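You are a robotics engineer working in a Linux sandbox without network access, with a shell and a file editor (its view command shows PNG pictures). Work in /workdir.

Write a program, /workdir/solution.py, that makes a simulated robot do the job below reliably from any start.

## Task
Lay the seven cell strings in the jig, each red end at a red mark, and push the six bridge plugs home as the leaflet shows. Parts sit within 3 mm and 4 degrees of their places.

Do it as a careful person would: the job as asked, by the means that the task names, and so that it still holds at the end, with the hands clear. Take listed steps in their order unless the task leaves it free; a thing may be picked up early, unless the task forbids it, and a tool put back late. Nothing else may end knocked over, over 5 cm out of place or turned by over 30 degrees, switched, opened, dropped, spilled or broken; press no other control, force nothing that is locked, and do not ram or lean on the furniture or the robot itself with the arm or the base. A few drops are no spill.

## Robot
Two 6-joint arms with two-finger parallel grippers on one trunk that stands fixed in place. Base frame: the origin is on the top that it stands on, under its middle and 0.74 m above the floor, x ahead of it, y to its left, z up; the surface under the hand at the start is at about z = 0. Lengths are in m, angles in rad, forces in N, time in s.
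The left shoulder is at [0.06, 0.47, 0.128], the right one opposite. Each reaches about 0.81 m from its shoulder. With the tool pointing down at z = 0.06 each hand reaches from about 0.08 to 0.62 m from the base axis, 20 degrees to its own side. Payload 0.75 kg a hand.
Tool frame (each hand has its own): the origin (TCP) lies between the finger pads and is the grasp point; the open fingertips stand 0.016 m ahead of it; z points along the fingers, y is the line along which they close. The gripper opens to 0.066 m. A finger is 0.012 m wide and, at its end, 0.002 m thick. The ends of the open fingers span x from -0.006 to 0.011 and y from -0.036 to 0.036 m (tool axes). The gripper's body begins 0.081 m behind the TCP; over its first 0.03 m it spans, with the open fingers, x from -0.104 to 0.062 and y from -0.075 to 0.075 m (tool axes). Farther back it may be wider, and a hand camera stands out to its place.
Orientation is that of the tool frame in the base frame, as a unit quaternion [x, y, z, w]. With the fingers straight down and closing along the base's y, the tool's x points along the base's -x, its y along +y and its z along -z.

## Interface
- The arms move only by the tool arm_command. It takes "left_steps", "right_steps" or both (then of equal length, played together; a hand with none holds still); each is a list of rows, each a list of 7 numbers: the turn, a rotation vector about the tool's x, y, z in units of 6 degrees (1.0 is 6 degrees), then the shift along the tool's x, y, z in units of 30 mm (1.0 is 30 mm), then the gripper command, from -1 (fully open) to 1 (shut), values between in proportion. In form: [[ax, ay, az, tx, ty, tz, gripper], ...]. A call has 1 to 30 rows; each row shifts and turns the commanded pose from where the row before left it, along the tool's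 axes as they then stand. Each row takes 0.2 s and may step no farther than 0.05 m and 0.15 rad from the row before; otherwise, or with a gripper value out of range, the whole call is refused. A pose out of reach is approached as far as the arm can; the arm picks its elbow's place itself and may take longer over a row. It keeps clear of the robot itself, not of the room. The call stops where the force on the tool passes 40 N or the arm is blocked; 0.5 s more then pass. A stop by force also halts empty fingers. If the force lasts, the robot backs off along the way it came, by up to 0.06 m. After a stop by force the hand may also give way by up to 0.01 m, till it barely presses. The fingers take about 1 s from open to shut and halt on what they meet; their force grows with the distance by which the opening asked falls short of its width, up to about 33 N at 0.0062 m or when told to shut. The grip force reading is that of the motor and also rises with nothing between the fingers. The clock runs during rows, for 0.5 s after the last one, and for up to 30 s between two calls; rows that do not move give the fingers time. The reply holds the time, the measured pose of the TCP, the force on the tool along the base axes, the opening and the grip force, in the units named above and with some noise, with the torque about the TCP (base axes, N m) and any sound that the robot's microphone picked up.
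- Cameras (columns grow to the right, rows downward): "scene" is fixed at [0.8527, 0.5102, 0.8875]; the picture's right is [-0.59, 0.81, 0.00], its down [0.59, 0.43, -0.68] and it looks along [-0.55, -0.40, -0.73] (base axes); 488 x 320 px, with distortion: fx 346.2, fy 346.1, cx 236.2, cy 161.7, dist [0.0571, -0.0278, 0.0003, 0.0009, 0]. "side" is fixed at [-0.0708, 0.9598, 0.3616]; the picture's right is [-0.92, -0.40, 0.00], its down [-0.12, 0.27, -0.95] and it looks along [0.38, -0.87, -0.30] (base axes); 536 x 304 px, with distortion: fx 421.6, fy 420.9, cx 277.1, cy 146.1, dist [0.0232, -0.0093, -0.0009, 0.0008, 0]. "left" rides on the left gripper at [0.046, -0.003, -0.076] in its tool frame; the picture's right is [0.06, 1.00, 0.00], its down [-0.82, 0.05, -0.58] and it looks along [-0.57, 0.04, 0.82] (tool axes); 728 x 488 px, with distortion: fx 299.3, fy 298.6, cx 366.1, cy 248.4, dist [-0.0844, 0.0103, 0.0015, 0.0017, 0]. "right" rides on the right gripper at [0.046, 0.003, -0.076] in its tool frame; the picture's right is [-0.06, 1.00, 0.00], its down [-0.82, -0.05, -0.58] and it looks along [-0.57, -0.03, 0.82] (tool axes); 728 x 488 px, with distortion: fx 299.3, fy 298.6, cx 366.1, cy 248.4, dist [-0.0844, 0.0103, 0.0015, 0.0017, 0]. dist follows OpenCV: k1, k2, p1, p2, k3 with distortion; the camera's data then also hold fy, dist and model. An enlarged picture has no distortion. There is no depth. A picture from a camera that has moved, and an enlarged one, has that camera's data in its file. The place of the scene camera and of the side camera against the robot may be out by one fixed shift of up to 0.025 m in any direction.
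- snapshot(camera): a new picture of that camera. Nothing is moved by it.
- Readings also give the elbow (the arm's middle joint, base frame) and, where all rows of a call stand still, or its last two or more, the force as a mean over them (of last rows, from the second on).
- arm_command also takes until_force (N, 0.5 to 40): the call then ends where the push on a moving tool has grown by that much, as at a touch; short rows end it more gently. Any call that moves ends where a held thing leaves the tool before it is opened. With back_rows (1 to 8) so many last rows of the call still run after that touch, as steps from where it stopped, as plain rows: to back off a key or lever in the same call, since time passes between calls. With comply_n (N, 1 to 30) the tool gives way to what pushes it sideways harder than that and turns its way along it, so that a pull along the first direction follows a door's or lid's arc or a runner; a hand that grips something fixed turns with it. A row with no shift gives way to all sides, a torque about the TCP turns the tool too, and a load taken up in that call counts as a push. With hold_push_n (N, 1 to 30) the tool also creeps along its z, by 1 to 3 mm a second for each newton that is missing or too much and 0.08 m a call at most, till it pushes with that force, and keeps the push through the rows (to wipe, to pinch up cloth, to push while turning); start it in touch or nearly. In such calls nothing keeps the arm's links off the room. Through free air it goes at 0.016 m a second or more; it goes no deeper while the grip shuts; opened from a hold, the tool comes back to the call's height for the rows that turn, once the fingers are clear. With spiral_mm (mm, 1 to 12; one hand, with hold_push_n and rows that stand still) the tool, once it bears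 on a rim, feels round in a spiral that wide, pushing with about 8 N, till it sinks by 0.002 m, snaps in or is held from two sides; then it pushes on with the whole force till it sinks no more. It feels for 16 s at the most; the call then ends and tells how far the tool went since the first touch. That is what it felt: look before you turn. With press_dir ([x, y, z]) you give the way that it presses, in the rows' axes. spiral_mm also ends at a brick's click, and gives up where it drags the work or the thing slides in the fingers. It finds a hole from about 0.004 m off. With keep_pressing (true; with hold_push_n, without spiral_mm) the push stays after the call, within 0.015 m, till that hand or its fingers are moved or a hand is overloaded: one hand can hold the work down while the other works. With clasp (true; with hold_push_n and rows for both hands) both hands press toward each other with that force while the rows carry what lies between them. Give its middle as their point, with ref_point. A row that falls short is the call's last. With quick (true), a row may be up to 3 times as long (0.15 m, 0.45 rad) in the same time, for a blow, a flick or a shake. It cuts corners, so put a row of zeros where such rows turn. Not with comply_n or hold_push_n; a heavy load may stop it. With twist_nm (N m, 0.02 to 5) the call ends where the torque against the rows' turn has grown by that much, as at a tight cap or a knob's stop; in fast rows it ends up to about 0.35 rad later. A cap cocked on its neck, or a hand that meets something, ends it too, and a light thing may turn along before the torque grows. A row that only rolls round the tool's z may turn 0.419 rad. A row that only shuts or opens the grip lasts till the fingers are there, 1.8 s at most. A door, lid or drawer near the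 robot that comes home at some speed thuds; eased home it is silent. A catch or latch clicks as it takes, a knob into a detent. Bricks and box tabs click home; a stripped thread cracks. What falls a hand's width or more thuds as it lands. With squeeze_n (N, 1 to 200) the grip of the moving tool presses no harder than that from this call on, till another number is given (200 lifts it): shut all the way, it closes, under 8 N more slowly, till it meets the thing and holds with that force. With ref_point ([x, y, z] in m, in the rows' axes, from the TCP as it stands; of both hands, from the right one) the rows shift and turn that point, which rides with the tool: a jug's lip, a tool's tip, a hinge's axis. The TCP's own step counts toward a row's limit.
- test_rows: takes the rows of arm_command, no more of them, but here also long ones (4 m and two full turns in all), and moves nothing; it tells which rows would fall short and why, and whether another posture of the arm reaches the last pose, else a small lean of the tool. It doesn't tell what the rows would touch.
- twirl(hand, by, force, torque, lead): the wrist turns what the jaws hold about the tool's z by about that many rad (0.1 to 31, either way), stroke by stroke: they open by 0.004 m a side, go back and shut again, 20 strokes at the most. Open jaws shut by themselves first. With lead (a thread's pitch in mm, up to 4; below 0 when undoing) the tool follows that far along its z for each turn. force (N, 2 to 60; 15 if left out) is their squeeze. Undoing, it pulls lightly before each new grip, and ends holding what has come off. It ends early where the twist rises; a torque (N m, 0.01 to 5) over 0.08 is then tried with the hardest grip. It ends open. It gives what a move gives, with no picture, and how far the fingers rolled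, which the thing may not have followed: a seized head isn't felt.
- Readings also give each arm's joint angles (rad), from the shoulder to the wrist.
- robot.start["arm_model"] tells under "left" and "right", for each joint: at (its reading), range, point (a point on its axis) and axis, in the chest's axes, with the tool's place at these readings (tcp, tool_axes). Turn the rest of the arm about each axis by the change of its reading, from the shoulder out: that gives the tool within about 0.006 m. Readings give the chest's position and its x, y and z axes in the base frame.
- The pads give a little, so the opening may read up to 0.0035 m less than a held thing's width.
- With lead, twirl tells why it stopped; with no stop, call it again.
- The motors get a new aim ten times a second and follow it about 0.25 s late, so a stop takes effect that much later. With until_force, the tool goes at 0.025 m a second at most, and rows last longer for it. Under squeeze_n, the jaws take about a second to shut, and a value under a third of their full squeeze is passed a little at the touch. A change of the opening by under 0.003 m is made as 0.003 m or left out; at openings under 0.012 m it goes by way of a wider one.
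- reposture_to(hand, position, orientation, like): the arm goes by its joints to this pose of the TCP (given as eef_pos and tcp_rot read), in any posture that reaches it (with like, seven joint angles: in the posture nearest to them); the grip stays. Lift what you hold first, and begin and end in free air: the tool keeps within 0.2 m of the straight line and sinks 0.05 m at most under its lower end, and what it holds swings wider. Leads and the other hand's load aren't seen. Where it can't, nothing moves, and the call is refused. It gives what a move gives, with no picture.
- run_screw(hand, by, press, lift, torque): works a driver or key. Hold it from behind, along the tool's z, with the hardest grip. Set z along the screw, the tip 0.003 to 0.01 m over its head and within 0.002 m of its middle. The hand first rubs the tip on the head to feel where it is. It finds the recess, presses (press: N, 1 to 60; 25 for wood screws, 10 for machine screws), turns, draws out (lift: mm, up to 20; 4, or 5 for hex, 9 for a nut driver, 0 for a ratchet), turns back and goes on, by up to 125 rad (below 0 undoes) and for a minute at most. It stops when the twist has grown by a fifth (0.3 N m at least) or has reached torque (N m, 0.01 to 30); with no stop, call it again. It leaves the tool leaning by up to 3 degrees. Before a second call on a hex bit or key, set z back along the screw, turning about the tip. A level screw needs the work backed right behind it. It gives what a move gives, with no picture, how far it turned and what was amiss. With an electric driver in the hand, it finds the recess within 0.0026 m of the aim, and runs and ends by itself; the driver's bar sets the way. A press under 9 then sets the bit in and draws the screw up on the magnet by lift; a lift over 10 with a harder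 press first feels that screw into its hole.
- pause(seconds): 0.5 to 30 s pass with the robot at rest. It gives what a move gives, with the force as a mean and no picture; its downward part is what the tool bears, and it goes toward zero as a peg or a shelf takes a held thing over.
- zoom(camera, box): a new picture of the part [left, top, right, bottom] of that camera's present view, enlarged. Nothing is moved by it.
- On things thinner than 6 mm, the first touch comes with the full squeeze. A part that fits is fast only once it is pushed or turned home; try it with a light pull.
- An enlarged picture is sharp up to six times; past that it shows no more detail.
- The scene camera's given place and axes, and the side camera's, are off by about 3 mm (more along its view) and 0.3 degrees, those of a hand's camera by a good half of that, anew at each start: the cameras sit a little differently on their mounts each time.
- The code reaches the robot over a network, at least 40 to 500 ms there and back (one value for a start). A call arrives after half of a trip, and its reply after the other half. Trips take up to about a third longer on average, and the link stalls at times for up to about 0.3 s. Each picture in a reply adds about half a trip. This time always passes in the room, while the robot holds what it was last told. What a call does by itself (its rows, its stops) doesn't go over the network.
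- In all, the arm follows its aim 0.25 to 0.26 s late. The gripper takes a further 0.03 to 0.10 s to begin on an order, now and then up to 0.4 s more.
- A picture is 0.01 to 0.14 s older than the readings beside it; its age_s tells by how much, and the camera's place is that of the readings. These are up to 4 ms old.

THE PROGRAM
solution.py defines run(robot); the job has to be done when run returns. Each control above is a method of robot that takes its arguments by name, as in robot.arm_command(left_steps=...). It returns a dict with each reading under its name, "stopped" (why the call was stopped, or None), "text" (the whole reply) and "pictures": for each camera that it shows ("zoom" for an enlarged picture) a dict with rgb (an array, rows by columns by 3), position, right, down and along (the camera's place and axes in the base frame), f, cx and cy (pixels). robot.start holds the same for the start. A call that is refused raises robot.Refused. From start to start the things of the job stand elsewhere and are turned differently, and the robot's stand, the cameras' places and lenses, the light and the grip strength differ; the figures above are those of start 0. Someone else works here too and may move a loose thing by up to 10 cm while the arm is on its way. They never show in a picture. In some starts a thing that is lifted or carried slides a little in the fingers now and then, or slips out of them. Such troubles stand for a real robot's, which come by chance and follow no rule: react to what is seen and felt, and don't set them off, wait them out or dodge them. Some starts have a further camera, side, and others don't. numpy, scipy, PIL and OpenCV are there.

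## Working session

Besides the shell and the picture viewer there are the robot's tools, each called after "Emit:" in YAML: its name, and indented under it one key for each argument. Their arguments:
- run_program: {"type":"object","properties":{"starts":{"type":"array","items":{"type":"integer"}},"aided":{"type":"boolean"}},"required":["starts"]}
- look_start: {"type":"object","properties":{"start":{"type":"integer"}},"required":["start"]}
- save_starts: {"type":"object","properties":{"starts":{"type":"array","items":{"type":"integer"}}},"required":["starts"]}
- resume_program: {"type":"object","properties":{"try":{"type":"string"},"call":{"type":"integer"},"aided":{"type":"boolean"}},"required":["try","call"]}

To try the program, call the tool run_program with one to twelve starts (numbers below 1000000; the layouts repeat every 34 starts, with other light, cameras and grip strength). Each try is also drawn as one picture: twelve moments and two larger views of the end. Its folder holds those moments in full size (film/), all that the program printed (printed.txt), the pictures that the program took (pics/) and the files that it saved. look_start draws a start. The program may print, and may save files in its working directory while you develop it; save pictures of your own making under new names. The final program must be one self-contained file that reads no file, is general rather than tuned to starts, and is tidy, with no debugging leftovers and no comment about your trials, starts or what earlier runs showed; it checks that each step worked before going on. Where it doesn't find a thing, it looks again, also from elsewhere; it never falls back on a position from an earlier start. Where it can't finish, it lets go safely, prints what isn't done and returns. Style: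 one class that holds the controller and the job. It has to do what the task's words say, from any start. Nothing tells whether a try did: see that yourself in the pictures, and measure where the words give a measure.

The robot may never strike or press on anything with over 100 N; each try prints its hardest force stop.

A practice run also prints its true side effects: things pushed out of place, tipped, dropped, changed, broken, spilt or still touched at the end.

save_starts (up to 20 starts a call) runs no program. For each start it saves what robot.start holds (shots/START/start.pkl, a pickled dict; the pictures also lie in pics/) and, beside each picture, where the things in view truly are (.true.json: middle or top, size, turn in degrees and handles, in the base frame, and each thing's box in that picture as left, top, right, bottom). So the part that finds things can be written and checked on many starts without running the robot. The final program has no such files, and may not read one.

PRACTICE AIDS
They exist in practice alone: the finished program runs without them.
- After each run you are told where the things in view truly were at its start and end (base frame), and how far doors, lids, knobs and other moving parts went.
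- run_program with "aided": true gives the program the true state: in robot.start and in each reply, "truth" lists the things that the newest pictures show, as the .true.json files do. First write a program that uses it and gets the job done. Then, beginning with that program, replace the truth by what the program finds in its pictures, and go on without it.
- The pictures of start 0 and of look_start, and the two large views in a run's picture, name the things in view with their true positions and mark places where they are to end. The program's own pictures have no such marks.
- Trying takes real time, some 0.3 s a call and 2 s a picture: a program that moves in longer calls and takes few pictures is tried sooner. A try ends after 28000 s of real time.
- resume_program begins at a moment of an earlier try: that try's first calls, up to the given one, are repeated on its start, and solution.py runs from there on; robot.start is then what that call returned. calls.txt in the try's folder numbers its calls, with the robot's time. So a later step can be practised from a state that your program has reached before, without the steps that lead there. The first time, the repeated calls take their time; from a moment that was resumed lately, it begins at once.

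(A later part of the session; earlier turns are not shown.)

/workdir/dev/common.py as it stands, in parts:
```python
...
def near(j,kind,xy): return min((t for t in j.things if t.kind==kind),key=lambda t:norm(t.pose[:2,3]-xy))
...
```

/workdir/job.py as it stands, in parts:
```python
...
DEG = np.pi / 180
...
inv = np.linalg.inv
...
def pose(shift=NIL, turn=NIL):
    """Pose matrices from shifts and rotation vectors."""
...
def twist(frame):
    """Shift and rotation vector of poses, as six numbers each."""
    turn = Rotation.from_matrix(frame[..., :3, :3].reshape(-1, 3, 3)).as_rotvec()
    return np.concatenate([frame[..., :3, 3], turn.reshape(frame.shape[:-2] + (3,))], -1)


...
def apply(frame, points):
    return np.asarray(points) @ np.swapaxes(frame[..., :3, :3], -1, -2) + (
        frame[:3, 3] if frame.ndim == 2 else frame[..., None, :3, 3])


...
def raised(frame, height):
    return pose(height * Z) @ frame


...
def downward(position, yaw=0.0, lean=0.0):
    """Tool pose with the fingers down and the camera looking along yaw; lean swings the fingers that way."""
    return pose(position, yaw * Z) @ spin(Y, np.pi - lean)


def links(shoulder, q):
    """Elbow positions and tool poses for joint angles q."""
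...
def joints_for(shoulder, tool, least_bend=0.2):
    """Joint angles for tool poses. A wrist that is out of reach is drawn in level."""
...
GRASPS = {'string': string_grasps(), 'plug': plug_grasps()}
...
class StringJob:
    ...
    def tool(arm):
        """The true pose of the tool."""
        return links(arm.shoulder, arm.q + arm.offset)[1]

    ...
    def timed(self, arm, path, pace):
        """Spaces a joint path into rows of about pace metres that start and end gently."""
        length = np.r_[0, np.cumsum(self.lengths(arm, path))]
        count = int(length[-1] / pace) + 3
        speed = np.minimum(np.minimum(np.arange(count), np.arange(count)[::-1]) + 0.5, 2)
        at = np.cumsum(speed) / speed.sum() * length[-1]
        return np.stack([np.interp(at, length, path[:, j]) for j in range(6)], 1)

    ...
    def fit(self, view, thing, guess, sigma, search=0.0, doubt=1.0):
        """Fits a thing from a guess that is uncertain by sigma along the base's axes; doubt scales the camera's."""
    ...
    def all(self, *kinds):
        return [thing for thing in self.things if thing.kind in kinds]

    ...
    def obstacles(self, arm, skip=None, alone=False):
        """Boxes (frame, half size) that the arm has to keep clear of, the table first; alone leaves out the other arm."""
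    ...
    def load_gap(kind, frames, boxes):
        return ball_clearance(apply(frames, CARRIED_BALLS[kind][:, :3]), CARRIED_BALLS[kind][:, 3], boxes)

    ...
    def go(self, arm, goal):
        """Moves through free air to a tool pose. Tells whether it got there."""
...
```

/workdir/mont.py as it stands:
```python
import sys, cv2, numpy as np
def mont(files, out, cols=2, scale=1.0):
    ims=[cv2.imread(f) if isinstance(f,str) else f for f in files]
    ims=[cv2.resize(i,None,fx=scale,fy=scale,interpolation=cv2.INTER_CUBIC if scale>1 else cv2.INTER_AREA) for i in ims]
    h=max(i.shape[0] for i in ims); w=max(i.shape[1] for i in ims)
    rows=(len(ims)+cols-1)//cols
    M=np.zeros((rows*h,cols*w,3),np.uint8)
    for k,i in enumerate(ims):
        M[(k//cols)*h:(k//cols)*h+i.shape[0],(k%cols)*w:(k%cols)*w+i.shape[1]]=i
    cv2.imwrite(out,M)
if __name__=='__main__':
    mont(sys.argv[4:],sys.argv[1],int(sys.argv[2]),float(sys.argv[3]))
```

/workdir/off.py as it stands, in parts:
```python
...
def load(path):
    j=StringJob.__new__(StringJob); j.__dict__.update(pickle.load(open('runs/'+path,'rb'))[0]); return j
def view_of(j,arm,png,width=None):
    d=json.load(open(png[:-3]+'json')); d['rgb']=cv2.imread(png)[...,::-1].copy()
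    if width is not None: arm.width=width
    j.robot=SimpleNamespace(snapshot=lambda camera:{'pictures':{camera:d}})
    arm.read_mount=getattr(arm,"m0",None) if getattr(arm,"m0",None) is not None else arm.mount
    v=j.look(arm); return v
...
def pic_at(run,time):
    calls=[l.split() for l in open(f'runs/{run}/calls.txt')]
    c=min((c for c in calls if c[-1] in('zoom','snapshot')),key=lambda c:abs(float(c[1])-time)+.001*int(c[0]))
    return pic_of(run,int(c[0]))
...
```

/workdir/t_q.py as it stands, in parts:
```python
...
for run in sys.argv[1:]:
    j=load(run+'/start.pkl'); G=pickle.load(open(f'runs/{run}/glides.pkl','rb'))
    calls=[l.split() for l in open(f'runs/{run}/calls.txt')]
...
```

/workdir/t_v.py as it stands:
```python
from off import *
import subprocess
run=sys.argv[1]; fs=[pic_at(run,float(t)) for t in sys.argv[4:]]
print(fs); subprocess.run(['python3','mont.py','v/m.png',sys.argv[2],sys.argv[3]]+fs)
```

```bash
cd /workdir; cat tr.sh; grep -vE "measure ->|play_rows -> f |sight_pins" runs/039_start25/trace.txt | cut -c1-140 | awk '$1>250' | head -130
```

```text
#!/bin/bash
# tr.sh run [from] [to]
grep -v "measure -> [01]" runs/$1/trace.txt | sed 's/play_rows -> //; s/sight_pins -> //; s/stops so far[^N]*N//' | awk -v a=${2:-0} -v b=${3:-99999} '$1>=a && $1<=b' | grep -v "pick -> True\|  put \|insert $" | sed 's/  */ /g' | cut -c1-150
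 251.8     lower -> [-1.  -0.2  0.3 -0.3  0.2 -0.2]
 253.5    lay -> [-0.6 -0.3  1.9 -0.1 -1.  -0.3]
 259.1    sits -> True [-0.  -0.4 -0.6 -0.  -0.1 -0.1]
 259.1  fill == the string of lane 5
 259.1   pick left [265.4 243.7   0. ] > [357.   -3.7  18.4] lean -0 cost 0.17 the string of lane 5
 289.8     play_rows ->  F [-0.6 -3.3  0.1] stopped in row 8 (left hand): the held thing left the tool; the commanded pose is now the measur
 290.8   pick -> False w 0.0
 290.8   find_lost string[264.5 246.7  34.1]
 290.8    survey {'string'}
 293.6     add -> string [262.5 246.2  -0. ] z [0. 0. 1.]
 293.6   pick left [364.4 325.3   0. ] > [357.   -3.7  18.4] lean -0 cost 0.17 the string of lane 5
 316.6   pick -> True w 0.017
 316.6   put left [363.5 326.5  34.7] > [357.   -3.7  18.4] lean -0 cost 0.46 the string of lane 5
 333.7      settle -> True off [ 1.2 -0.4  3.2]
 336.0     lower -> [-2.7  0.7  0.5  0.2  0.1 -0.2]
 339.4    lay -> [-0.3  0.6  2.8  0.3  1.4 -0.1]
 345.0    sits -> True [-0.8  0.5 -0.8 -0.1  0.2  0. ]
 345.0  fill == the string of lane 7
 345.0   pick left [262.5 246.2  -0. ] > [356.7  86.3  18.4] lean 0 cost 0.17 the string of lane 7
 365.3   pick -> True w 0.017
 365.3   put left [262.3 248.9  36.5] > [356.7  86.3  18.4] lean 0 cost 0.57 the string of lane 7
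 376.8     lower -> [-1.7  0.1  0.9  0.3  0.1  0.1]
 376.8    lay -> [-0.2  0.1  2.6  0.2 -1.1  0.1]
 382.4    sits -> True [ 1.   0.2 -0.5 -0.3 -0.1 -0.1]
 382.4  fill == the string of lane 2
 382.4   pick right [ 352.4 -492.4    0. ] > [ 357.4 -138.7   18.4] lean -0 cost 0.17 the string of lane 2
 412.4   pick -> True w 0.017
 412.4   put right [ 350.  -493.6   35.5] > [ 357.4 -138.7   18.4] lean -0 cost 0.28 the string of lane 2
 432.6      settle -> False off [-10.6  16.6  -0.4]
 432.6     lower -> [-10.6  14.7   7.1   0.7  -0.2   1.7]
 432.6    lay -> [-11.9  14.7   9.1   0.7   1.    1.7]
 434.9   put right [ 345.6 -124.4   52.8] > [ 357.4 -138.7   18.4] lean 1 cost 1.01 the string of lane 2
 450.4      settle -> False off [-7.8 15.3  3.3]
 450.4     lower -> [-8.  14.3 11.   1.3 -0.1  1.2]
 450.4    lay -> [-9.2 14.3 12.9  1.3  1.1  1.2]
 452.6   put right [ 348.5 -124.    56.2] > [ 357.4 -138.7   18.4] lean 1 cost 1.84 the string of lane 2
 468.6      settle -> False off [-4.9 14.5  4.5]
 468.6     lower -> [-4.8 13.7 11.4  1.3 -0.8  1.1]
 468.6    lay -> [-6.  13.7 13.2  1.3  0.4  1.1]
 470.8   put right [ 351.3 -125.3   56.3] > [ 357.4 -138.7   18.4] lean 1 cost 2.51 the string of lane 2
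 486.7      settle -> False off [-3.1 11.5  9.1]
 486.7     lower -> [-3.  11.2 15.7  1.5 -1.   0.7]
 486.7    lay -> [-4.2 11.2 17.5  1.5  0.2  0.7]
 488.9   put right [ 351.8 -129.    60.7] > [ 315. -305.    0.] lean 2 cost 2.01 None
 518.9    lower -> [ 2.   0.4  2.1  0.  -0.3 -0.1]
 525.4   pick right [ 317.  -304.6    2.1] > [ 357.4 -138.7   18.4] lean 0 cost 0.17 the string of lane 2
 542.2    settle -> True off [-0.7  0.5  1.7]
 546.6   pick -> True w 0.017
 546.6   put right [ 314.4 -305.4   35.4] > [ 357.4 -138.7   18.4] lean 0 cost 0.19 the string of lane 2
 565.1      settle -> False off [ 3.5  4.7 12.9]
 565.1     lower -> [ 4.5  5.9 22.5  1.7 -1.3  0.5]
 565.1    lay -> [ 5.5  5.9 24.3  1.7 -2.5  0.5]
 567.4   put right [ 362.8 -135.    65.7] > [ 357.4 -138.7   18.4] lean 1 cost 0.86 the string of lane 2
 583.7      settle -> False off [ 4.8  6.8 16.6]
 583.7     lower -> [ 5.8  7.4 26.5  2.5 -1.6 -0.2]
 583.7    lay -> [ 6.7  7.4 28.4  2.5 -2.8 -0.1]
 586.0   put right [ 363.2 -132.    69.7] > [ 315. -305.    0.] lean 3 cost 2.34 None
 598.1    lower -> [ 0.5  1.3  1.1  0.2 -0.1 -0. ]
 604.5   pick right [ 315.5 -303.7    1.1] > [ 357.4 -138.7   18.4] lean 12 cost 0.50 the string of lane 2
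 625.0    settle -> True off [-0.3 -1.2 -1.5]
 629.1   pick -> True w 0.017
 629.1   put right [ 313.9 -304.5   33.7] > [ 357.4 -138.7   18.4] lean 12 cost 1.14 the string of lane 2
 646.6      settle -> False off [ 3.7  2.5 12.3]
 646.6     lower -> [ 3.8  2.2 18.7  0.8 -1.5  0.5]
 646.6    lay -> [ 2.7  2.2 20.4  0.8 -0.3  0.5]
 648.9   put right [ 360.6 -137.    63. ] > [ 315. -305.    0.] lean 12 cost 2.34 None
 658.6    lower -> [ 2.2  0.3  1.6  0.2 -0.2  0.1]
 665.1   pick right [ 317.2 -304.7    1.6] > [ 357.4 -138.7   18.4] lean -12 cost 0.50 the string of lane 2
 686.5   pick -> True w 0.017
 686.5   put right [ 315.5 -305.6   35.5] > [ 357.4 -138.7   18.4] lean -12 cost 0.43 the string of lane 2
 704.5      settle -> False off [ 2.8  4.8 13. ]
 704.5     lower -> [ 3.9  5.9 22.9  1.8 -1.6  0.3]
 704.5    lay -> [ 4.9  5.9 24.7  1.8 -2.8  0.3]
 706.8   put right [ 361.7 -133.7   66.6] > [ 357.4 -138.7   18.4] lean -12 cost 1.23 the string of lane 2
 721.5      settle -> False off [ 2.2  4.7 12.9]
 721.5     lower -> [ 3.1  5.5 22.6  1.6 -1.4  0.1]
 721.5    lay -> [ 4.1  5.5 24.4  1.6 -2.6  0.1]
 723.8   put right [ 360.8 -134.    65.7] > [ 357.4 -138.7   18.4] lean -10 cost 1.98 the string of lane 2
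 738.4      settle -> False off [ 2.   4.9 12.7]
 738.4     lower -> [ 2.8  5.5 22.   1.8 -1.  -0. ]
 738.4    lay -> [ 3.8  5.5 23.8  1.8 -2.2 -0. ]
 740.7   put right [ 360.7 -134.3   66. ] > [ 357.4 -138.7   18.4] lean -9 cost 2.87 the string of lane 2
 755.4      settle -> False off [ 3.2  5.7 12.8]
 755.4     lower -> [ 4.2  6.5 22.6  2.  -1.6  0.1]
 755.4    lay -> [ 5.2  6.5 24.5  2.  -2.8  0.1]
 757.6   put right [ 362.3 -133.1   66.8] > [ 315. -305.    0.] lean -8 cost 2.34 None
 775.8    lower -> [ 0.8 -0.2  0.9  0.3  0.1  0. ]
 782.4   pick right [ 315.8 -305.2    0.9] > [ 357.4 -138.7   18.4] lean -12 cost 0.50 the string of lane 2
 807.1   pick -> True w 0.017
 807.1   SET DOWN
 822.1   lower -> [ 1.5 -1.1  0.8  0.  -0.2 -0.1]
 828.5  fill -> FAILED
 828.5  fill == the string of lane 4
 828.5   find_lost string[ 226.5 -306.1    1.2]
 828.5    survey {'string'}
 834.5     add -> string [ 225.  -306.2    0. ] z [-0.  0.  1.]
 834.5   pick left [332.6 170.9   0. ] > [357.1 -48.7  18.4] lean 0 cost 0.24 the string of lane 4
 842.9    add -> string [383.  187.7   0. ] z [0. 0. 1.]
 842.9   pick -> False w 0.0338
 842.9   pick left [383.  187.7   0. ] > [357.1 -48.7  18.4] lean 0 cost 0.24 the string of lane 4
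 854.8    settle -> True off [-1.2 -2.   0.8]
 859.2   pick -> True w 0.017
 859.2   put left [380.1 187.9  33.6] > [357.1 -48.7  18.4] lean 1 cost 0.37 the string of lane 4
 875.7      settle -> True off [-1.7  1.4 -3.3]
 877.6     lower -> [-2.   0.5  0.1  0.6  0.2 -0.1]
 877.6    lay -> [-0.5  0.5  1.9  0.6 -1.  -0.1]
 883.6    sits -> True [ 0.7  0.3 -1.1 -0.1 -0.3 -0.2]
 883.6  fill == the string of lane 6
 883.6   pick left [371.  461.8   0. ] > [356.8  41.3  18.4] lean 0 cost 0.17 the string of lane 6
 902.1   pick -> True w 0.017
 902.1   put left [367.2 461.5  35.2] > [356.8  41.3  18.4] lean 1 cost 0.38 the string of lane 6
 919.9      settle -> True off [ 0.8  1.7 -1.3]
 921.7     lower -> [ 2.   0.   1.  -0.2 -0.2  0.1]
 923.4    lay -> [-1.2 -0.7  3.2 -0.1 -1.1  0.1]
 929.1    sits -> True [-0.1 -0.2 -0.8  0.1 -0.2  0.2]
 929.1  inspect 
 933.0   sits -> True [ 0.6  0.5 -1.3 -0.   0.6  0.1]
 933.0   sits -> True [-0.4  0.6 -0.6 -0.3  0.1  0.1]
 933.0   sits -> True [ 0.   0.3 -0.3  0.4 -0.  -0.1]
 933.0   sits -> True [-0.5 -0.5 -1.   0.3 -0.4  0.4]
 943.2   sits -> False [-0.7 -0.7 -0.5  0.1  0.   0. ]
 943.2   sits -> True [-0.2 -0.8 -0.3  0.1 -0.   0.1]
 943.2   examine the string of lane 1
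 947.5    sits -> False [-0.7 -0.7 -0.5  0.1  0.   0. ]
 953.0    sits -> False [-0.7 -0.7 -0.5  0.1  0.   0. ]
 953.0  fill == the string of lane 1
 953.0   find_lost string[357.5 -92.9  18.1]
 953.0    survey {'string'}
 959.1     add -> string [357.5 -92.3  18.6] z [0. 0. 1.]
 959.1   pick right [ 358.2 -183.1   17.9] > [ 357.6 -183.7   18.4] lean 0 cost 0.39 the string of lane 1
```

```bash
cd /workdir && python3 - <<'E'
import pickle,numpy as np
np.set_printoptions(precision=0,suppress=True,linewidth=200)
G=pickle.load(open('runs/039_start25/glides.pkl','rb'))
for g in G:
    if 408<g['t']<452 or 546<g['t']<567: print(g['t'],g['arm'],'goal',g['goal'].round(2).tolist(),'q0-goal',(g['q0']-g['goal'])*1e3,'aim-goal',(g['aim1']-g['goal'])*1e3,'q1-goal',(g['q1']-g['goal'])*1e3,g['ok'])
E
awk '$2>410 && $2<437' runs/039_start25/calls.txt | tr '\n' ';'; ls runs/039_start25/film; python3 t_v.py 039_start25 2 0.7 420 440 553 634
```

```text
409.9 right goal [-0.31, 0.04, 2.12, 0.02, 0.96, -2.08] q0-goal [  -0.   74.   47.    1. -121.   -1.] aim-goal [-11. -29.  -7.   9.   1. -10.] q1-goal [ 1.  2.  4. -0.  0. -1.] True
418.9 right goal [0.73, 0.58, 1.32, 0.01, 1.25, -2.38] q0-goal [  1. -24. -12.   9.  15. -11.] aim-goal [-8. -8.  2. -1. -3.  4.] q1-goal [  7. -16. -14.   7.  -2.  -7.] True
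421.9 right goal [0.73, 0.58, 1.32, 0.01, 1.25, -2.38] q0-goal [  7. -16. -14.   7.  -2.  -7.] aim-goal [-12.   1.   9.  -5.  -3.   8.] q1-goal [  9. -13. -12.   8. -11.  -3.] True
423.8 right goal [0.73, 0.58, 1.32, 0.01, 1.25, -2.38] q0-goal [  9. -13. -12.   8. -11.  -3.] aim-goal [-17.   8.  16. -10.   3.   8.] q1-goal [ 11. -11. -13.   8. -12.  -3.] True
425.7 right goal [0.73, 0.58, 1.32, 0.01, 1.25, -2.38] q0-goal [ 11. -11. -13.   8. -12.  -3.] aim-goal [-23.  14.  17. -14.  10.   8.] q1-goal [ 25.   6. -14.  17. -14.  -0.] True
427.6 right goal [0.73, 0.58, 1.32, 0.01, 1.25, -2.38] q0-goal [ 25.   6. -14.  17. -14.  -0.] aim-goal [-25. -19.  17. -22.  18.   8.] q1-goal [ 27. -10.  -4.   3. -10.   4.] True
429.6 right goal [0.73, 0.58, 1.32, 0.01, 1.25, -2.38] q0-goal [ 27. -10.  -4.   3. -10.   4.] aim-goal [-25.  15.  17. -22.  23.  -2.] q1-goal [35.  4. -6.  7. -9.  5.] True
432.6 right goal [0.76, 0.56, 1.27, 0.01, 1.31, -2.38] q0-goal [  0.  26.  41.   0. -67.  -0.] aim-goal [ -1. -34. -17.   0.   4.   1.] q1-goal [-0.  4. -3.  1.  6. -2.] True
436.4 right goal [0.72, 0.56, 1.35, 0.04, 1.2, -2.43] q0-goal [ 22.  -5. -43. -37.  56.  48.] aim-goal [-5. -5. -3.  3. -1. -6.] q1-goal [ 21.  -7.  -6.  17. -16.   9.] True
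439.5 right goal [0.72, 0.56, 1.35, 0.04, 1.2, -2.43] q0-goal [ 21.  -7.  -6.  17. -16.   9.] aim-goal [-17.  -1.   0. -12.  12. -10.] q1-goal [ 21.  -7.  -6.  18. -15.   2.] True
441.3 right goal [0.72, 0.56, 1.35, 0.04, 1.2, -2.43] q0-goal [ 21.  -7.  -6.  18. -15.   2.] aim-goal [-25.   3.   4. -22.  20. -10.] q1-goal [ 22.  -4. -12.  16.  -5.   2.] True
443.2 right goal [0.72, 0.56, 1.35, 0.04, 1.2, -2.43] q0-goal [ 22.  -4. -12.  16.  -5.   2.] aim-goal [-25.   5.  10. -22.  23. -10.] q1-goal [ 23.  -2. -14.  16.  -2.   1.] True
445.1 right goal [0.72, 0.56, 1.35, 0.04, 1.2, -2.43] q0-goal [ 23.  -2. -14.  16.  -2.   1.] aim-goal [-25.   6.  17. -22.  23. -10.] q1-goal [ 25.  -1. -12.  16.  -5.   3.] True
447.2 right goal [0.72, 0.56, 1.35, 0.04, 1.2, -2.43] q0-goal [ 25.  -1. -12.  16.  -5.   3.] aim-goal [-25.   7.  17. -22.  24. -10.] q1-goal [ 26.   0. -11.  17.  -6.  -1.] True
450.4 right goal [0.74, 0.54, 1.3, 0.05, 1.27, -2.42] q0-goal [ -0.  27.  41.   1. -68.  -3.] aim-goal [ -1. -34. -17.   1.   3.   6.] q1-goal [ 0.  5. -4.  1.  3.  1.] True
551.5 right goal [0.98, 0.27, 1.84, -0.02, 1.0, 1.0] q0-goal [ -2. -25. -66.  38.  79. -29.] aim-goal [ 7. -3. -1. -3. -3.  7.] q1-goal [  4. -22. -14.   7.  10.  -1.] True
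554.5 right goal [0.98, 0.27, 1.84, -0.02, 1.0, 1.0] q0-goal [  4. -22. -14.   7.  10.  -1.] aim-goal [-6.  9.  7. -7. -9.  7.] q1-goal [  3. -22. -16.   5.   7.   0.] True
556.3 right goal [0.98, 0.27, 1.84, -0.02, 1.0, 1.0] q0-goal [  3. -22. -16.   5.   7.   0.] aim-goal [ -7.  16.  15. -10. -13.   7.] q1-goal [  3. -23. -12.   0.  -5.   2.] True
558.2 right goal [0.98, 0.27, 1.84, -0.02, 1.0, 1.0] q0-goal [  3. -23. -12.   0.  -5.   2.] aim-goal [ -9.  16.  17. -10.  -5.   7.] q1-goal [  4. -24. -10.  -4.  -8.   5.] True
560.1 right goal [0.98, 0.27, 1.84, -0.02, 1.0, 1.0] q0-goal [  4. -24. -10.  -4.  -8.   5.] aim-goal [-11.  16.  17.  -5.  -0.  -3.] q1-goal [  2. -24.  -9.  -3.  -8.   3.] True
562.0 right goal [0.98, 0.27, 1.84, -0.02, 1.0, 1.0] q0-goal [  2. -24.  -9.  -3.  -8.   3.] aim-goal [-12.  16.  17.  -3.   4.  -5.] q1-goal [  0. -25.  -9.  -2.  -6.  -5.] True
565.1 right goal [0.98, 0.21, 1.79, -0.02, 1.07, 0.99] q0-goal [ -0.  36.  40.  -1. -76.   3.] aim-goal [  0. -27. -17.  -2.   3.  -5.] q1-goal [ 0.  3.  3. -2.  1. -0.] True
212 412.4 s arm_command;213 412.8 s zoom;214 418.9 s arm_command;215 419.2 s zoom;216 421.9 s arm_command;217 423.8 s arm_command;218 425.7 s arm_command;219 427.6 s arm_command;220 429.6 s arm_command;221 431.5 s arm_command;222 432.6 s reposture_to;223 434.9 s arm_command;224 436.4 s arm_command;225 436.8 s zoom;00_0s.png
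01_88s.png
02_198s.png
03_396s.png
04_758s.png
05_1042s.png
06_1594s.png
07_2182s.png
08_2834s.png
09_3307s.png
10_3863s.png
11_4436s.png
['runs/039_start25/pics/252_zoom.png', 'runs/039_start25/pics/262_zoom.png', 'runs/039_start25/pics/326_zoom.png', 'runs/039_start25/pics/369_zoom.png']
```

View /workdir/v/m.png

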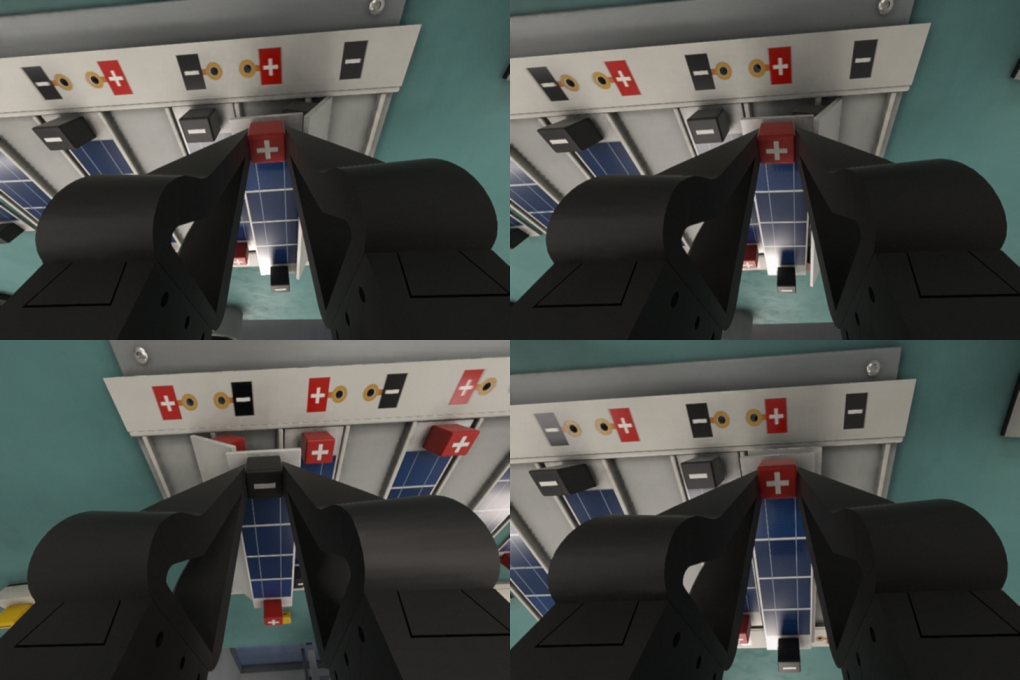

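```bash
cd /workdir && awk '$1>150 && $1<260' runs/039_start25/trace.txt | cut -c1-150; awk '$2>160 && $2<255 && ($4=="zoom"||$4=="snapshot")' runs/039_start25/calls.txt | tr '\n' ';'
```

```text
 158.3    measure -> 0.78 80 [ 0.9  0.8 -3.8 -0.2 -3.  -0.7]
 171.9     lower -> [-1.1 -0.8  1.3 -0.3  0.3  0.1]
 175.3    lay -> [ 0.  -0.8  3.4 -0.5  1.6 -0. ]
 181.3     measure -> 0.97 148 [-0.6  0.1 -3.8  0.7 -1.5  0.2]
 181.3    sits -> True [-0.7 -0.7 -0.5  0.1  0.   0. ]
 181.3  fill == the string of lane 3
 181.3   pick right [ 260.3 -261.5    0. ] > [357.3 -93.7  18.4] lean -0 cost 0.17 the string of lane 3
 198.1     play_rows ->  F [-2.  -1.   0.5] stopped in row 8 (right hand): the held thing left the tool; the commanded pose is now the measured one
 199.1   pick -> False w 0.0
 199.1   find_lost string[ 261.5 -262.3   35.2]
 199.1    survey {'string'}
 201.9     add -> string [ 255.9 -259.     0. ] z [ 0. -0.  1.]
 201.9   pick right [ 255.9 -259.     0. ] > [357.3 -93.7  18.4] lean 0 cost 0.17 the string of lane 3
 221.3   pick -> True w 0.017
 221.3   put right [ 255.7 -261.    34.8] > [357.3 -93.7  18.4] lean 0 cost 0.65 the string of lane 3
 226.3    measure -> 0.77 79 [-0.2  0.   0.1  0.1  0.1 -0. ]
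 237.6      settle -> True off [-0.4  2.1  0.6]
 251.8     lower -> [-1.  -0.2  0.3 -0.3  0.2 -0.2]
 253.5    lay -> [-0.6 -0.3  1.9 -0.1 -1.  -0.3]
 259.1     measure -> 0.99 152 [ 0.8 -0.3 -3.3  0.1  0.8  0.2]
 259.1    sits -> True [-0.  -0.4 -0.6 -0.  -0.1 -0.1]
 259.1  fill == the string of lane 5
 259.1   pick left [265.4 243.7   0. ] > [357.   -3.7  18.4] lean -0 cost 0.17 the string of lane 5
92 181.8 s zoom;94 184.8 s snapshot;95 185.5 s zoom;104 202.2 s snapshot;105 202.9 s zoom;107 210.3 s snapshot;108 210.9 s zoom;114 221.7 s zoom;116 226.7 s zoom;
```

```bash
cd /workdir && python3 t_v.py 039_start25 3 0.65 181.8 202.2 226.7 259.6 320 350;  python3 - <<'E'
import pickle,numpy as np
from job import *
np.set_printoptions(precision=1,suppress=True,linewidth=200)
G=pickle.load(open('runs/039_start25/glides.pkl','rb')); sh=np.array([.06,-.47,.128])
for g in G:
    if 225<g['t']<260:
        a,b=links(sh,g['q1'])[1],links(sh,g['goal'])[1]
        print(g['t'],g['free'],'goal',b[:3,3]*1e3,'miss',(a-b)[:3,3]*1e3,twist(a@inv(b))[3:]/DEG,'q1-goal',(g['q1']-g['goal'])*1e3,'aim-goal',(g['aim1']-g['goal'])*1e3)
E
```

```text
['runs/039_start25/pics/114_zoom.png', 'runs/039_start25/pics/128_right.png', 'runs/039_start25/pics/142_zoom.png', 'runs/039_start25/pics/163_zoom.png', 'runs/039_start25/pics/199_zoom.png', 'runs/039_start25/pics/217_left.png']
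226.3 True goal [430.4 -93.1  46.8] miss [-2.2 -0.1 -2.4] [-0.5  0.  -0.1] q1-goal [ 5.1  0.9  6.4 -6.2 -1.2  8.1] aim-goal [-4.1 -5.2 -3.   2.  -1.1 -3.5]
229.1 True goal [430.4 -93.1  46.8] miss [-0.3 -0.1 -2.2] [0.1 0.1 0. ] q1-goal [-0.6  1.5  4.7  2.5 -5.6 -1.8] aim-goal [ -6.9  -5.2 -20.5   5.4  -1.1  -7.9]
230.8 True goal [430.4 -93.1  46.8] miss [0.3 1.2 1.9] [ 0.5 -0.2  0.1] q1-goal [-0.2 -5.1  2.6  3.9 -6.8 -3.6] aim-goal [ -6.9 -36.3 -23.1   5.4   4.6  -7.9]
232.5 True goal [430.4 -93.1  46.8] miss [ 2.  -1.5 -3.2] [-0.5  0.1  0. ] q1-goal [-2.9 10.7 -8.8 -4.8  5.7 -2.1] aim-goal [ -6.9  -2.9 -24.5  -1.    8.4   4.1]
234.2 True goal [430.4 -93.1  46.8] miss [ 0.6 -0.4  1.3] [ 0.2 -0.1 -0.1] q1-goal [-1.7 -3.7  2.1  1.  -2.1 -0.3] aim-goal [  4.  -39.4  -5.7   6.7   0.2   4.1]
235.9 True goal [430.4 -93.1  46.8] miss [-0.4  2.1  0.6] [ 0.5 -0.2 -0.1] q1-goal [  1.9  -3.3   3.8   3.9 -10.    2.4] aim-goal [  5.   -6.8 -20.8   6.7   0.2   4.1]
237.6 False goal [430.  -91.   38.4] miss [1.1 1.8 4.8] [ 0.5 -0.2 -0.1] q1-goal [ -0.1  -3.6 -10.    2.9   5.1   1.3] aim-goal [ 3.  -5.  -8.9  2.5  1.4  2.3]
239.6 True goal [430.4 -93.1  46.8] miss [ 0.7 -0.2  0.6] [ 0.3 -0.1 -0.2] q1-goal [-2.1 -3.3  3.8  2.5 -5.6  0.8] aim-goal [ -6.7 -35.6 -22.9   1.1   6.4  -5.8]
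241.3 True goal [430.4 -93.1  46.8] miss [-0.4 -0.3 -1.2] [-0.4  0.4  0. ] q1-goal [ 0.3  6.4 -7.7 -0.5 10.3  0.2] aim-goal [  5.   -3.2 -25.    1.1   9.5  -5.8]
243.0 True goal [430.4 -93.1  46.8] miss [0.6 1.4 1. ] [ 0.3 -0.2  0.1] q1-goal [ 0.7 -0.5 -2.6  1.  -3.4 -1.9] aim-goal [  5.  -37.3  -6.8   1.1  -1.2  -5.8]
244.7 True goal [430.4 -93.1  46.8] miss [-1.3 -0.2  0.1] [ 0.2 -0.1  0.1] q1-goal [ 1.1 -7.2 12.6  1.1 -9.1 -1.8] aim-goal [  5.  -37.3  -5.3   1.1   5.7  -5.8]
246.4 True goal [430.4 -93.1  46.8] miss [ 0.2 -0.3 -0.7] [-0.3  0.2  0.3] q1-goal [-0.5  5.4 -7.6 -0.5  8.4 -4.6] aim-goal [ -5.7  -6.4 -26.2   1.1  10.7  -5.8]
248.1 True goal [430.4 -93.1  46.8] miss [ 0.3 -0.3 -0.4] [-0.3  0.2  0.3] q1-goal [-0.6  5.4 -8.6 -0.5  9.5 -4.7] aim-goal [ -5.7 -40.   -8.1   1.1   1.    4.8]
249.8 False goal [430.7 -93.4  37.7] miss [0.6 0.1 1.6] [ 0.6 -0.5 -0.5] q1-goal [ -1.2  -9.7  12.3   1.6 -15.4   5.9] aim-goal [ -5.1 -12.4  -3.3   1.5  -4.2  10. ]
251.8 False goal [432.3 -93.3  39.3] miss [ 0.1  0.  -0.1] [-0.2  0.  -0.1] q1-goal [ 0.9  2.6 -4.5 -3.   4.6  3.8] aim-goal [ -2.6 -12.4 -17.3  -0.1   0.8   5.3]
255.2 False goal [432.3 -92.3  57.4] miss [0.9 0.3 0.7] [-0.  -0.2 -0. ] q1-goal [ 0.4  0.5 -3.4 -3.   0.   1.5] aim-goal [ -3.8 -43.1 -17.3   0.2   0.8   0.7]
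257.2 False goal [433.2 -91.9  80.1] miss [-0.4  0.   2.5] [ 0.3 -0.1  0.1] q1-goal [-0.4 -7.7  5.5  2.7 -3.4 -2.3] aim-goal [ -4.2 -43.1 -17.3   3.5   0.8  -2. ]
```

View /workdir/v/m.png

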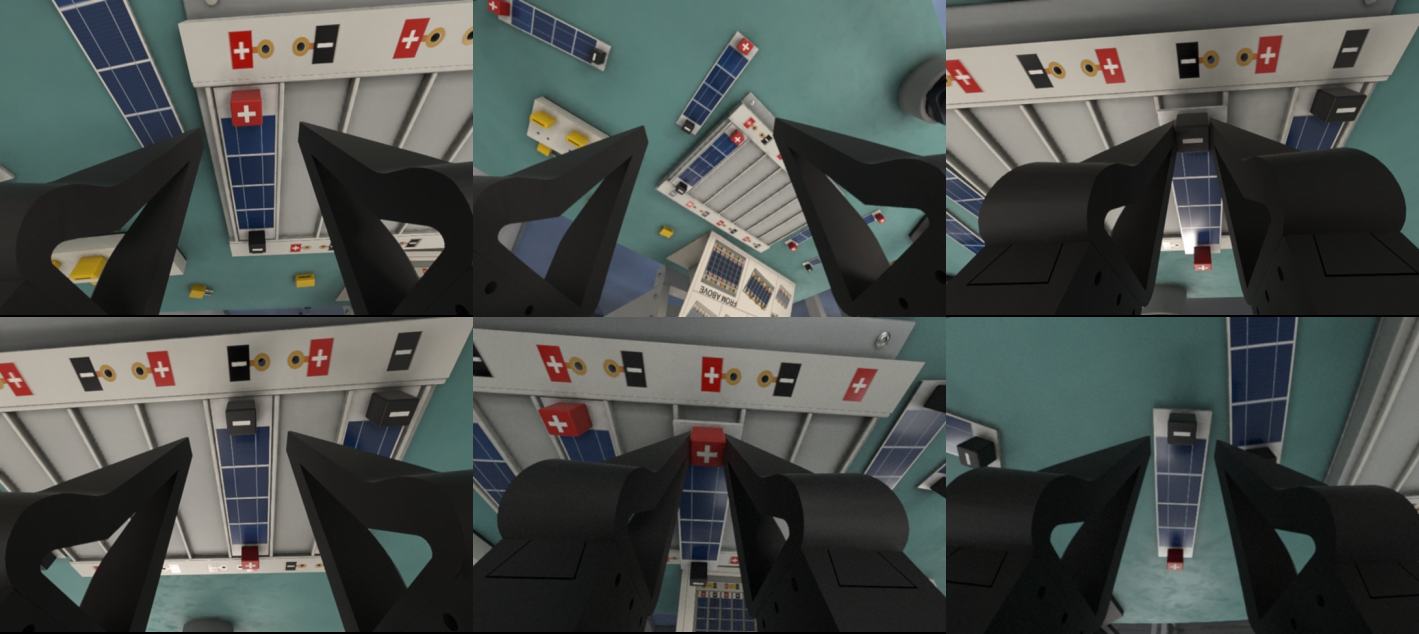

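```bash
cd /workdir && python3 - <<'E'
from off import *
from mont import mont
run='039_start25'
ims=[cv2.imread(f'runs/{run}/film/03_396s.png')]
print(ims[0].shape)
h,w=ims[0].shape[:2]; ims[0]=cv2.resize(ims[0][int(h*.25):int(h*.75),int(w*.3):int(w*.8)],(728,488),interpolation=cv2.INTER_CUBIC)
ims+=[cv2.imread(pic_at(run,t)) for t in (371,383,391,412.8,419.2)]
mont(ims,'v/m.png',3,.65)
E
awk '$2>380 && $2<420' runs/039_start25/calls.txt | tr '\n' ';'; awk '$1>380 && $1<433' runs/039_start25/trace.txt
```

```text
(400, 640, 3)
197 380.5 s arm_command;198 382.4 s arm_command;199 382.8 s zoom;200 390.1 s arm_command;201 391.4 s arm_command;202 396.1 s arm_command;203 396.4 s snapshot;204 397.1 s zoom;205 399.5 s arm_command;206 401.1 s arm_command;207 402.8 s arm_command;208 404.7 s arm_command;209 406.4 s arm_command;210 408.0 s arm_command;211 409.9 s arm_command;212 412.4 s arm_command;213 412.8 s zoom;214 418.9 s arm_command;215 419.2 s zoom; 382.4     measure -> 0.96 147 [ 1.3 -0.1 -3.6 -0.6  1.  -0.3]
 382.4    sits -> True [ 1.   0.2 -0.5 -0.3 -0.1 -0.1]
 382.4  fill == the string of lane 2
 382.4   pick right [ 352.4 -492.4    0. ] > [ 357.4 -138.7   18.4] lean -0 cost 0.17 the string of lane 2
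 396.1    measure -> 0.98 150 [ 1.3 -0.2  1.6 -0.1 -0.2  0. ]
 412.4   pick -> True w 0.017
 412.4   put right [ 350.  -493.6   35.5] > [ 357.4 -138.7   18.4] lean -0 cost 0.28 the string of lane 2
 418.9    measure -> 0.78 79 [-0.1 -0.1  1.   1.   0.7  0.3]
 432.6      settle -> False off [-10.6  16.6  -0.4]
 432.6     lower -> [-10.6  14.7   7.1   0.7  -0.2   1.7]
 432.6    lay -> [-11.9  14.7   9.1   0.7   1.    1.7]
```

View /workdir/v/m.png

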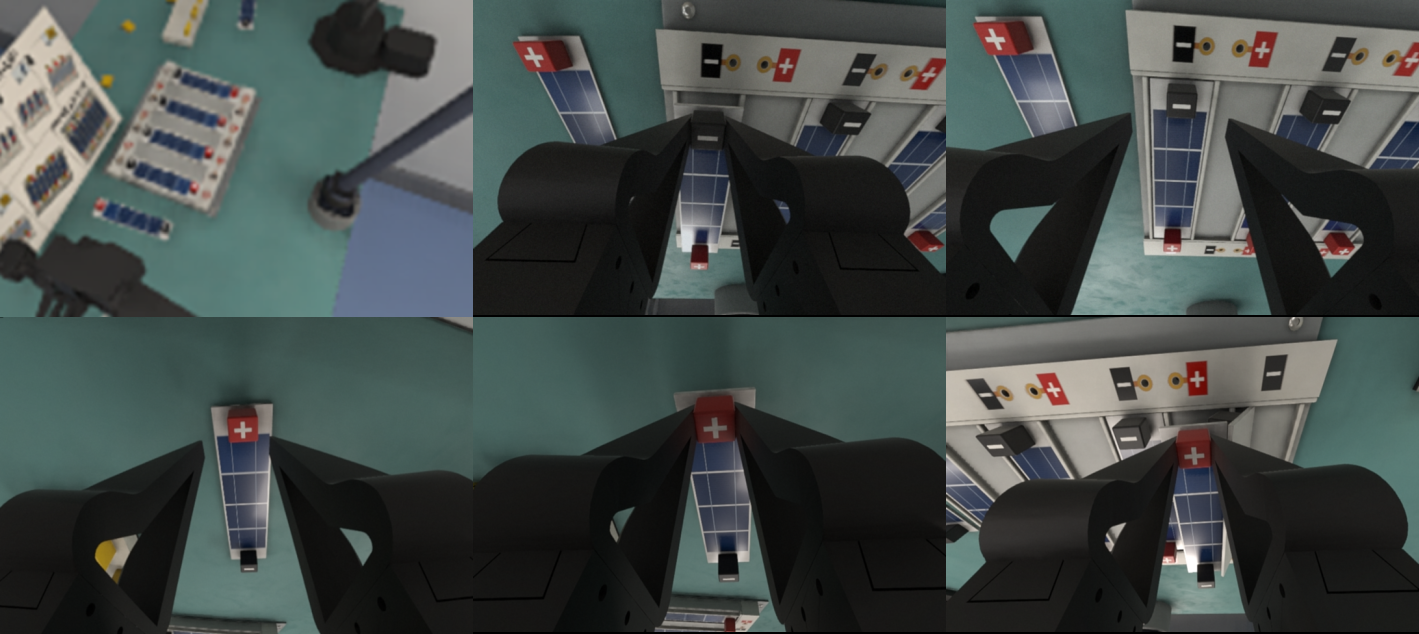

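```bash
cd /workdir && cat > t_go.py <<'E'
from off import *
np.set_printoptions(precision=1)
run='039_start25'; j=load(run+'/start.pkl'); G=pickle.load(open(f'runs/{run}/glides.pkl','rb'))
g=[g for g in G if 409<g['t']<411][0]; a=j.right; a.q=g['q1']; a.opening=0; a.width=.017
j.left.q=joints_for(j.left.shoulder,downward([0.33,0.43,0.19]))-j.left.offset
S=j.all('string'); held=near(j,'string',[.352,-.492]); rest=[s for s in S if s is not held]
rest.sort(key=lambda s:s.pose[1,3])
for s,goal in zip(rest,j.goals[:4]): s.pose=j.jig.pose@goal.place
v=view_of(j,a,pic_at(run,412.8),.017); a.q=g['q1']
held.pose=raised(held.pose,.035); a.held=held; a.grip=inv(j.tool(a))@held.pose
r=j.fit(v,held,v.pose@inv(a.mount)@inv(GRASPS['string'][10][0]) if 0 else v.pose@inv(a.mount)@inv([gr for gr,c in GRASPS['string'] if c==0 and gr[0,3]>0][0]),np.repeat([.003,.05],3),.007); print(r.share); a.grip=a.mount@r.frame
goal=raised(j.jig.pose@j.goals[4].place,.022)@inv(a.grip)
def travel(arm,legs,pace=.03):
    for leg in legs:
        path=j.timed(arm,leg,pace); T=links(arm.shoulder,path)[1]; F=T@arm.grip
        gap=j.load_gap('string',F,j.obstacles(arm))
        print('leg',len(path))
        for t,f,gp in zip(T,F,gap): print('  tcp',t[:3,3]*1e3,'far',apply(f,[-.085,0,0])*1e3,'gap',round(gp*1e3,1))
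j.travel=travel; j.go(a,goal)
E
python3 t_go.py
```

```text
0.9509803921568627
leg 3
  tcp [ 366.6 -563.6   61. ] far [ 330.5 -410.9   39.3] gap 30.0
  tcp [ 366.6 -563.6   71.5] far [ 330.5 -410.9   49.8] gap 30.0
  tcp [ 366.5 -563.6   75. ] far [ 330.5 -410.9   53.3] gap 30.0
leg 17
  tcp [ 367.7 -556.5   75. ] far [ 328.3 -404.6   53.3] gap 30.0
  tcp [ 370.8 -535.3   75. ] far [ 321.3 -386.4   53.3] gap 30.0
  tcp [ 375.  -506.9   75. ] far [ 312.3 -363.1   53.2] gap 30.0
  tcp [ 379.2 -478.6   75. ] far [ 303.9 -340.9   53.2] gap 30.0
  tcp [ 383.4 -450.3   75. ] far [ 296.1 -319.9   53.2] gap 30.0
  tcp [ 387.4 -421.9   75. ] far [ 288.9 -299.8   53.1] gap 30.0
  tcp [ 391.7 -393.6   75. ] far [ 282.7 -280.8   53.1] gap 30.0
  tcp [ 395.9 -365.2   75. ] far [ 277.2 -262.7   53.1] gap 30.0
  tcp [ 400.1 -336.9   75. ] far [ 272.7 -245.4   53. ] gap 30.0
  tcp [ 404.3 -308.6   75. ] far [ 269.2 -228.8   53. ] gap 23.8
  tcp [ 408.3 -280.2   75. ] far [ 266.7 -212.8   53. ] gap 13.9
  tcp [ 412.6 -251.9   75. ] far [ 265.5 -197.4   52.9] gap 13.6
  tcp [ 416.8 -223.5   75. ] far [ 265.4 -182.4   52.9] gap 13.5
  tcp [ 421.  -195.2   75. ] far [ 266.5 -167.8   52.9] gap 13.4
  tcp [ 425.2 -166.8   75. ] far [ 268.9 -153.3   52.8] gap 13.4
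  tcp [ 428.3 -145.5   75.1] far [ 271.5 -142.6   52.8] gap 16.4
  tcp [ 429.2 -138.5   75. ] far [ 272.4 -139.    52.8] gap 21.3
leg 3
  tcp [ 429.2 -138.5   72.5] far [ 272.4 -139.    50.3] gap 19.8
  tcp [ 429.2 -138.5   65.1] far [ 272.4 -139.    42.8] gap 16.6
  tcp [ 429.2 -138.5   62.6] far [ 272.4 -139.    40.4] gap 16.1
```

```bash
cd /workdir && python3 - <<'E'
from off import *
from mont import mont
run='039_start25'
a=cv2.imread(f'runs/{run}/film/03_396s.png')[115:200,235:362]
b=cv2.imread(pic_at(run,412.8))[380:488,240:480]
c=cv2.imread(pic_at(run,396.4))[330:488,240:480]
d=cv2.imread(pic_at(run,419.2))[100:420,240:560]
ims=[cv2.resize(i,None,fx=700/i.shape[1],fy=700/i.shape[1],interpolation=cv2.INTER_CUBIC)[:600] for i in (a,b,c,d)]
mont(ims,'v/m.png',2,1)
E
```

```text
(no output)
```

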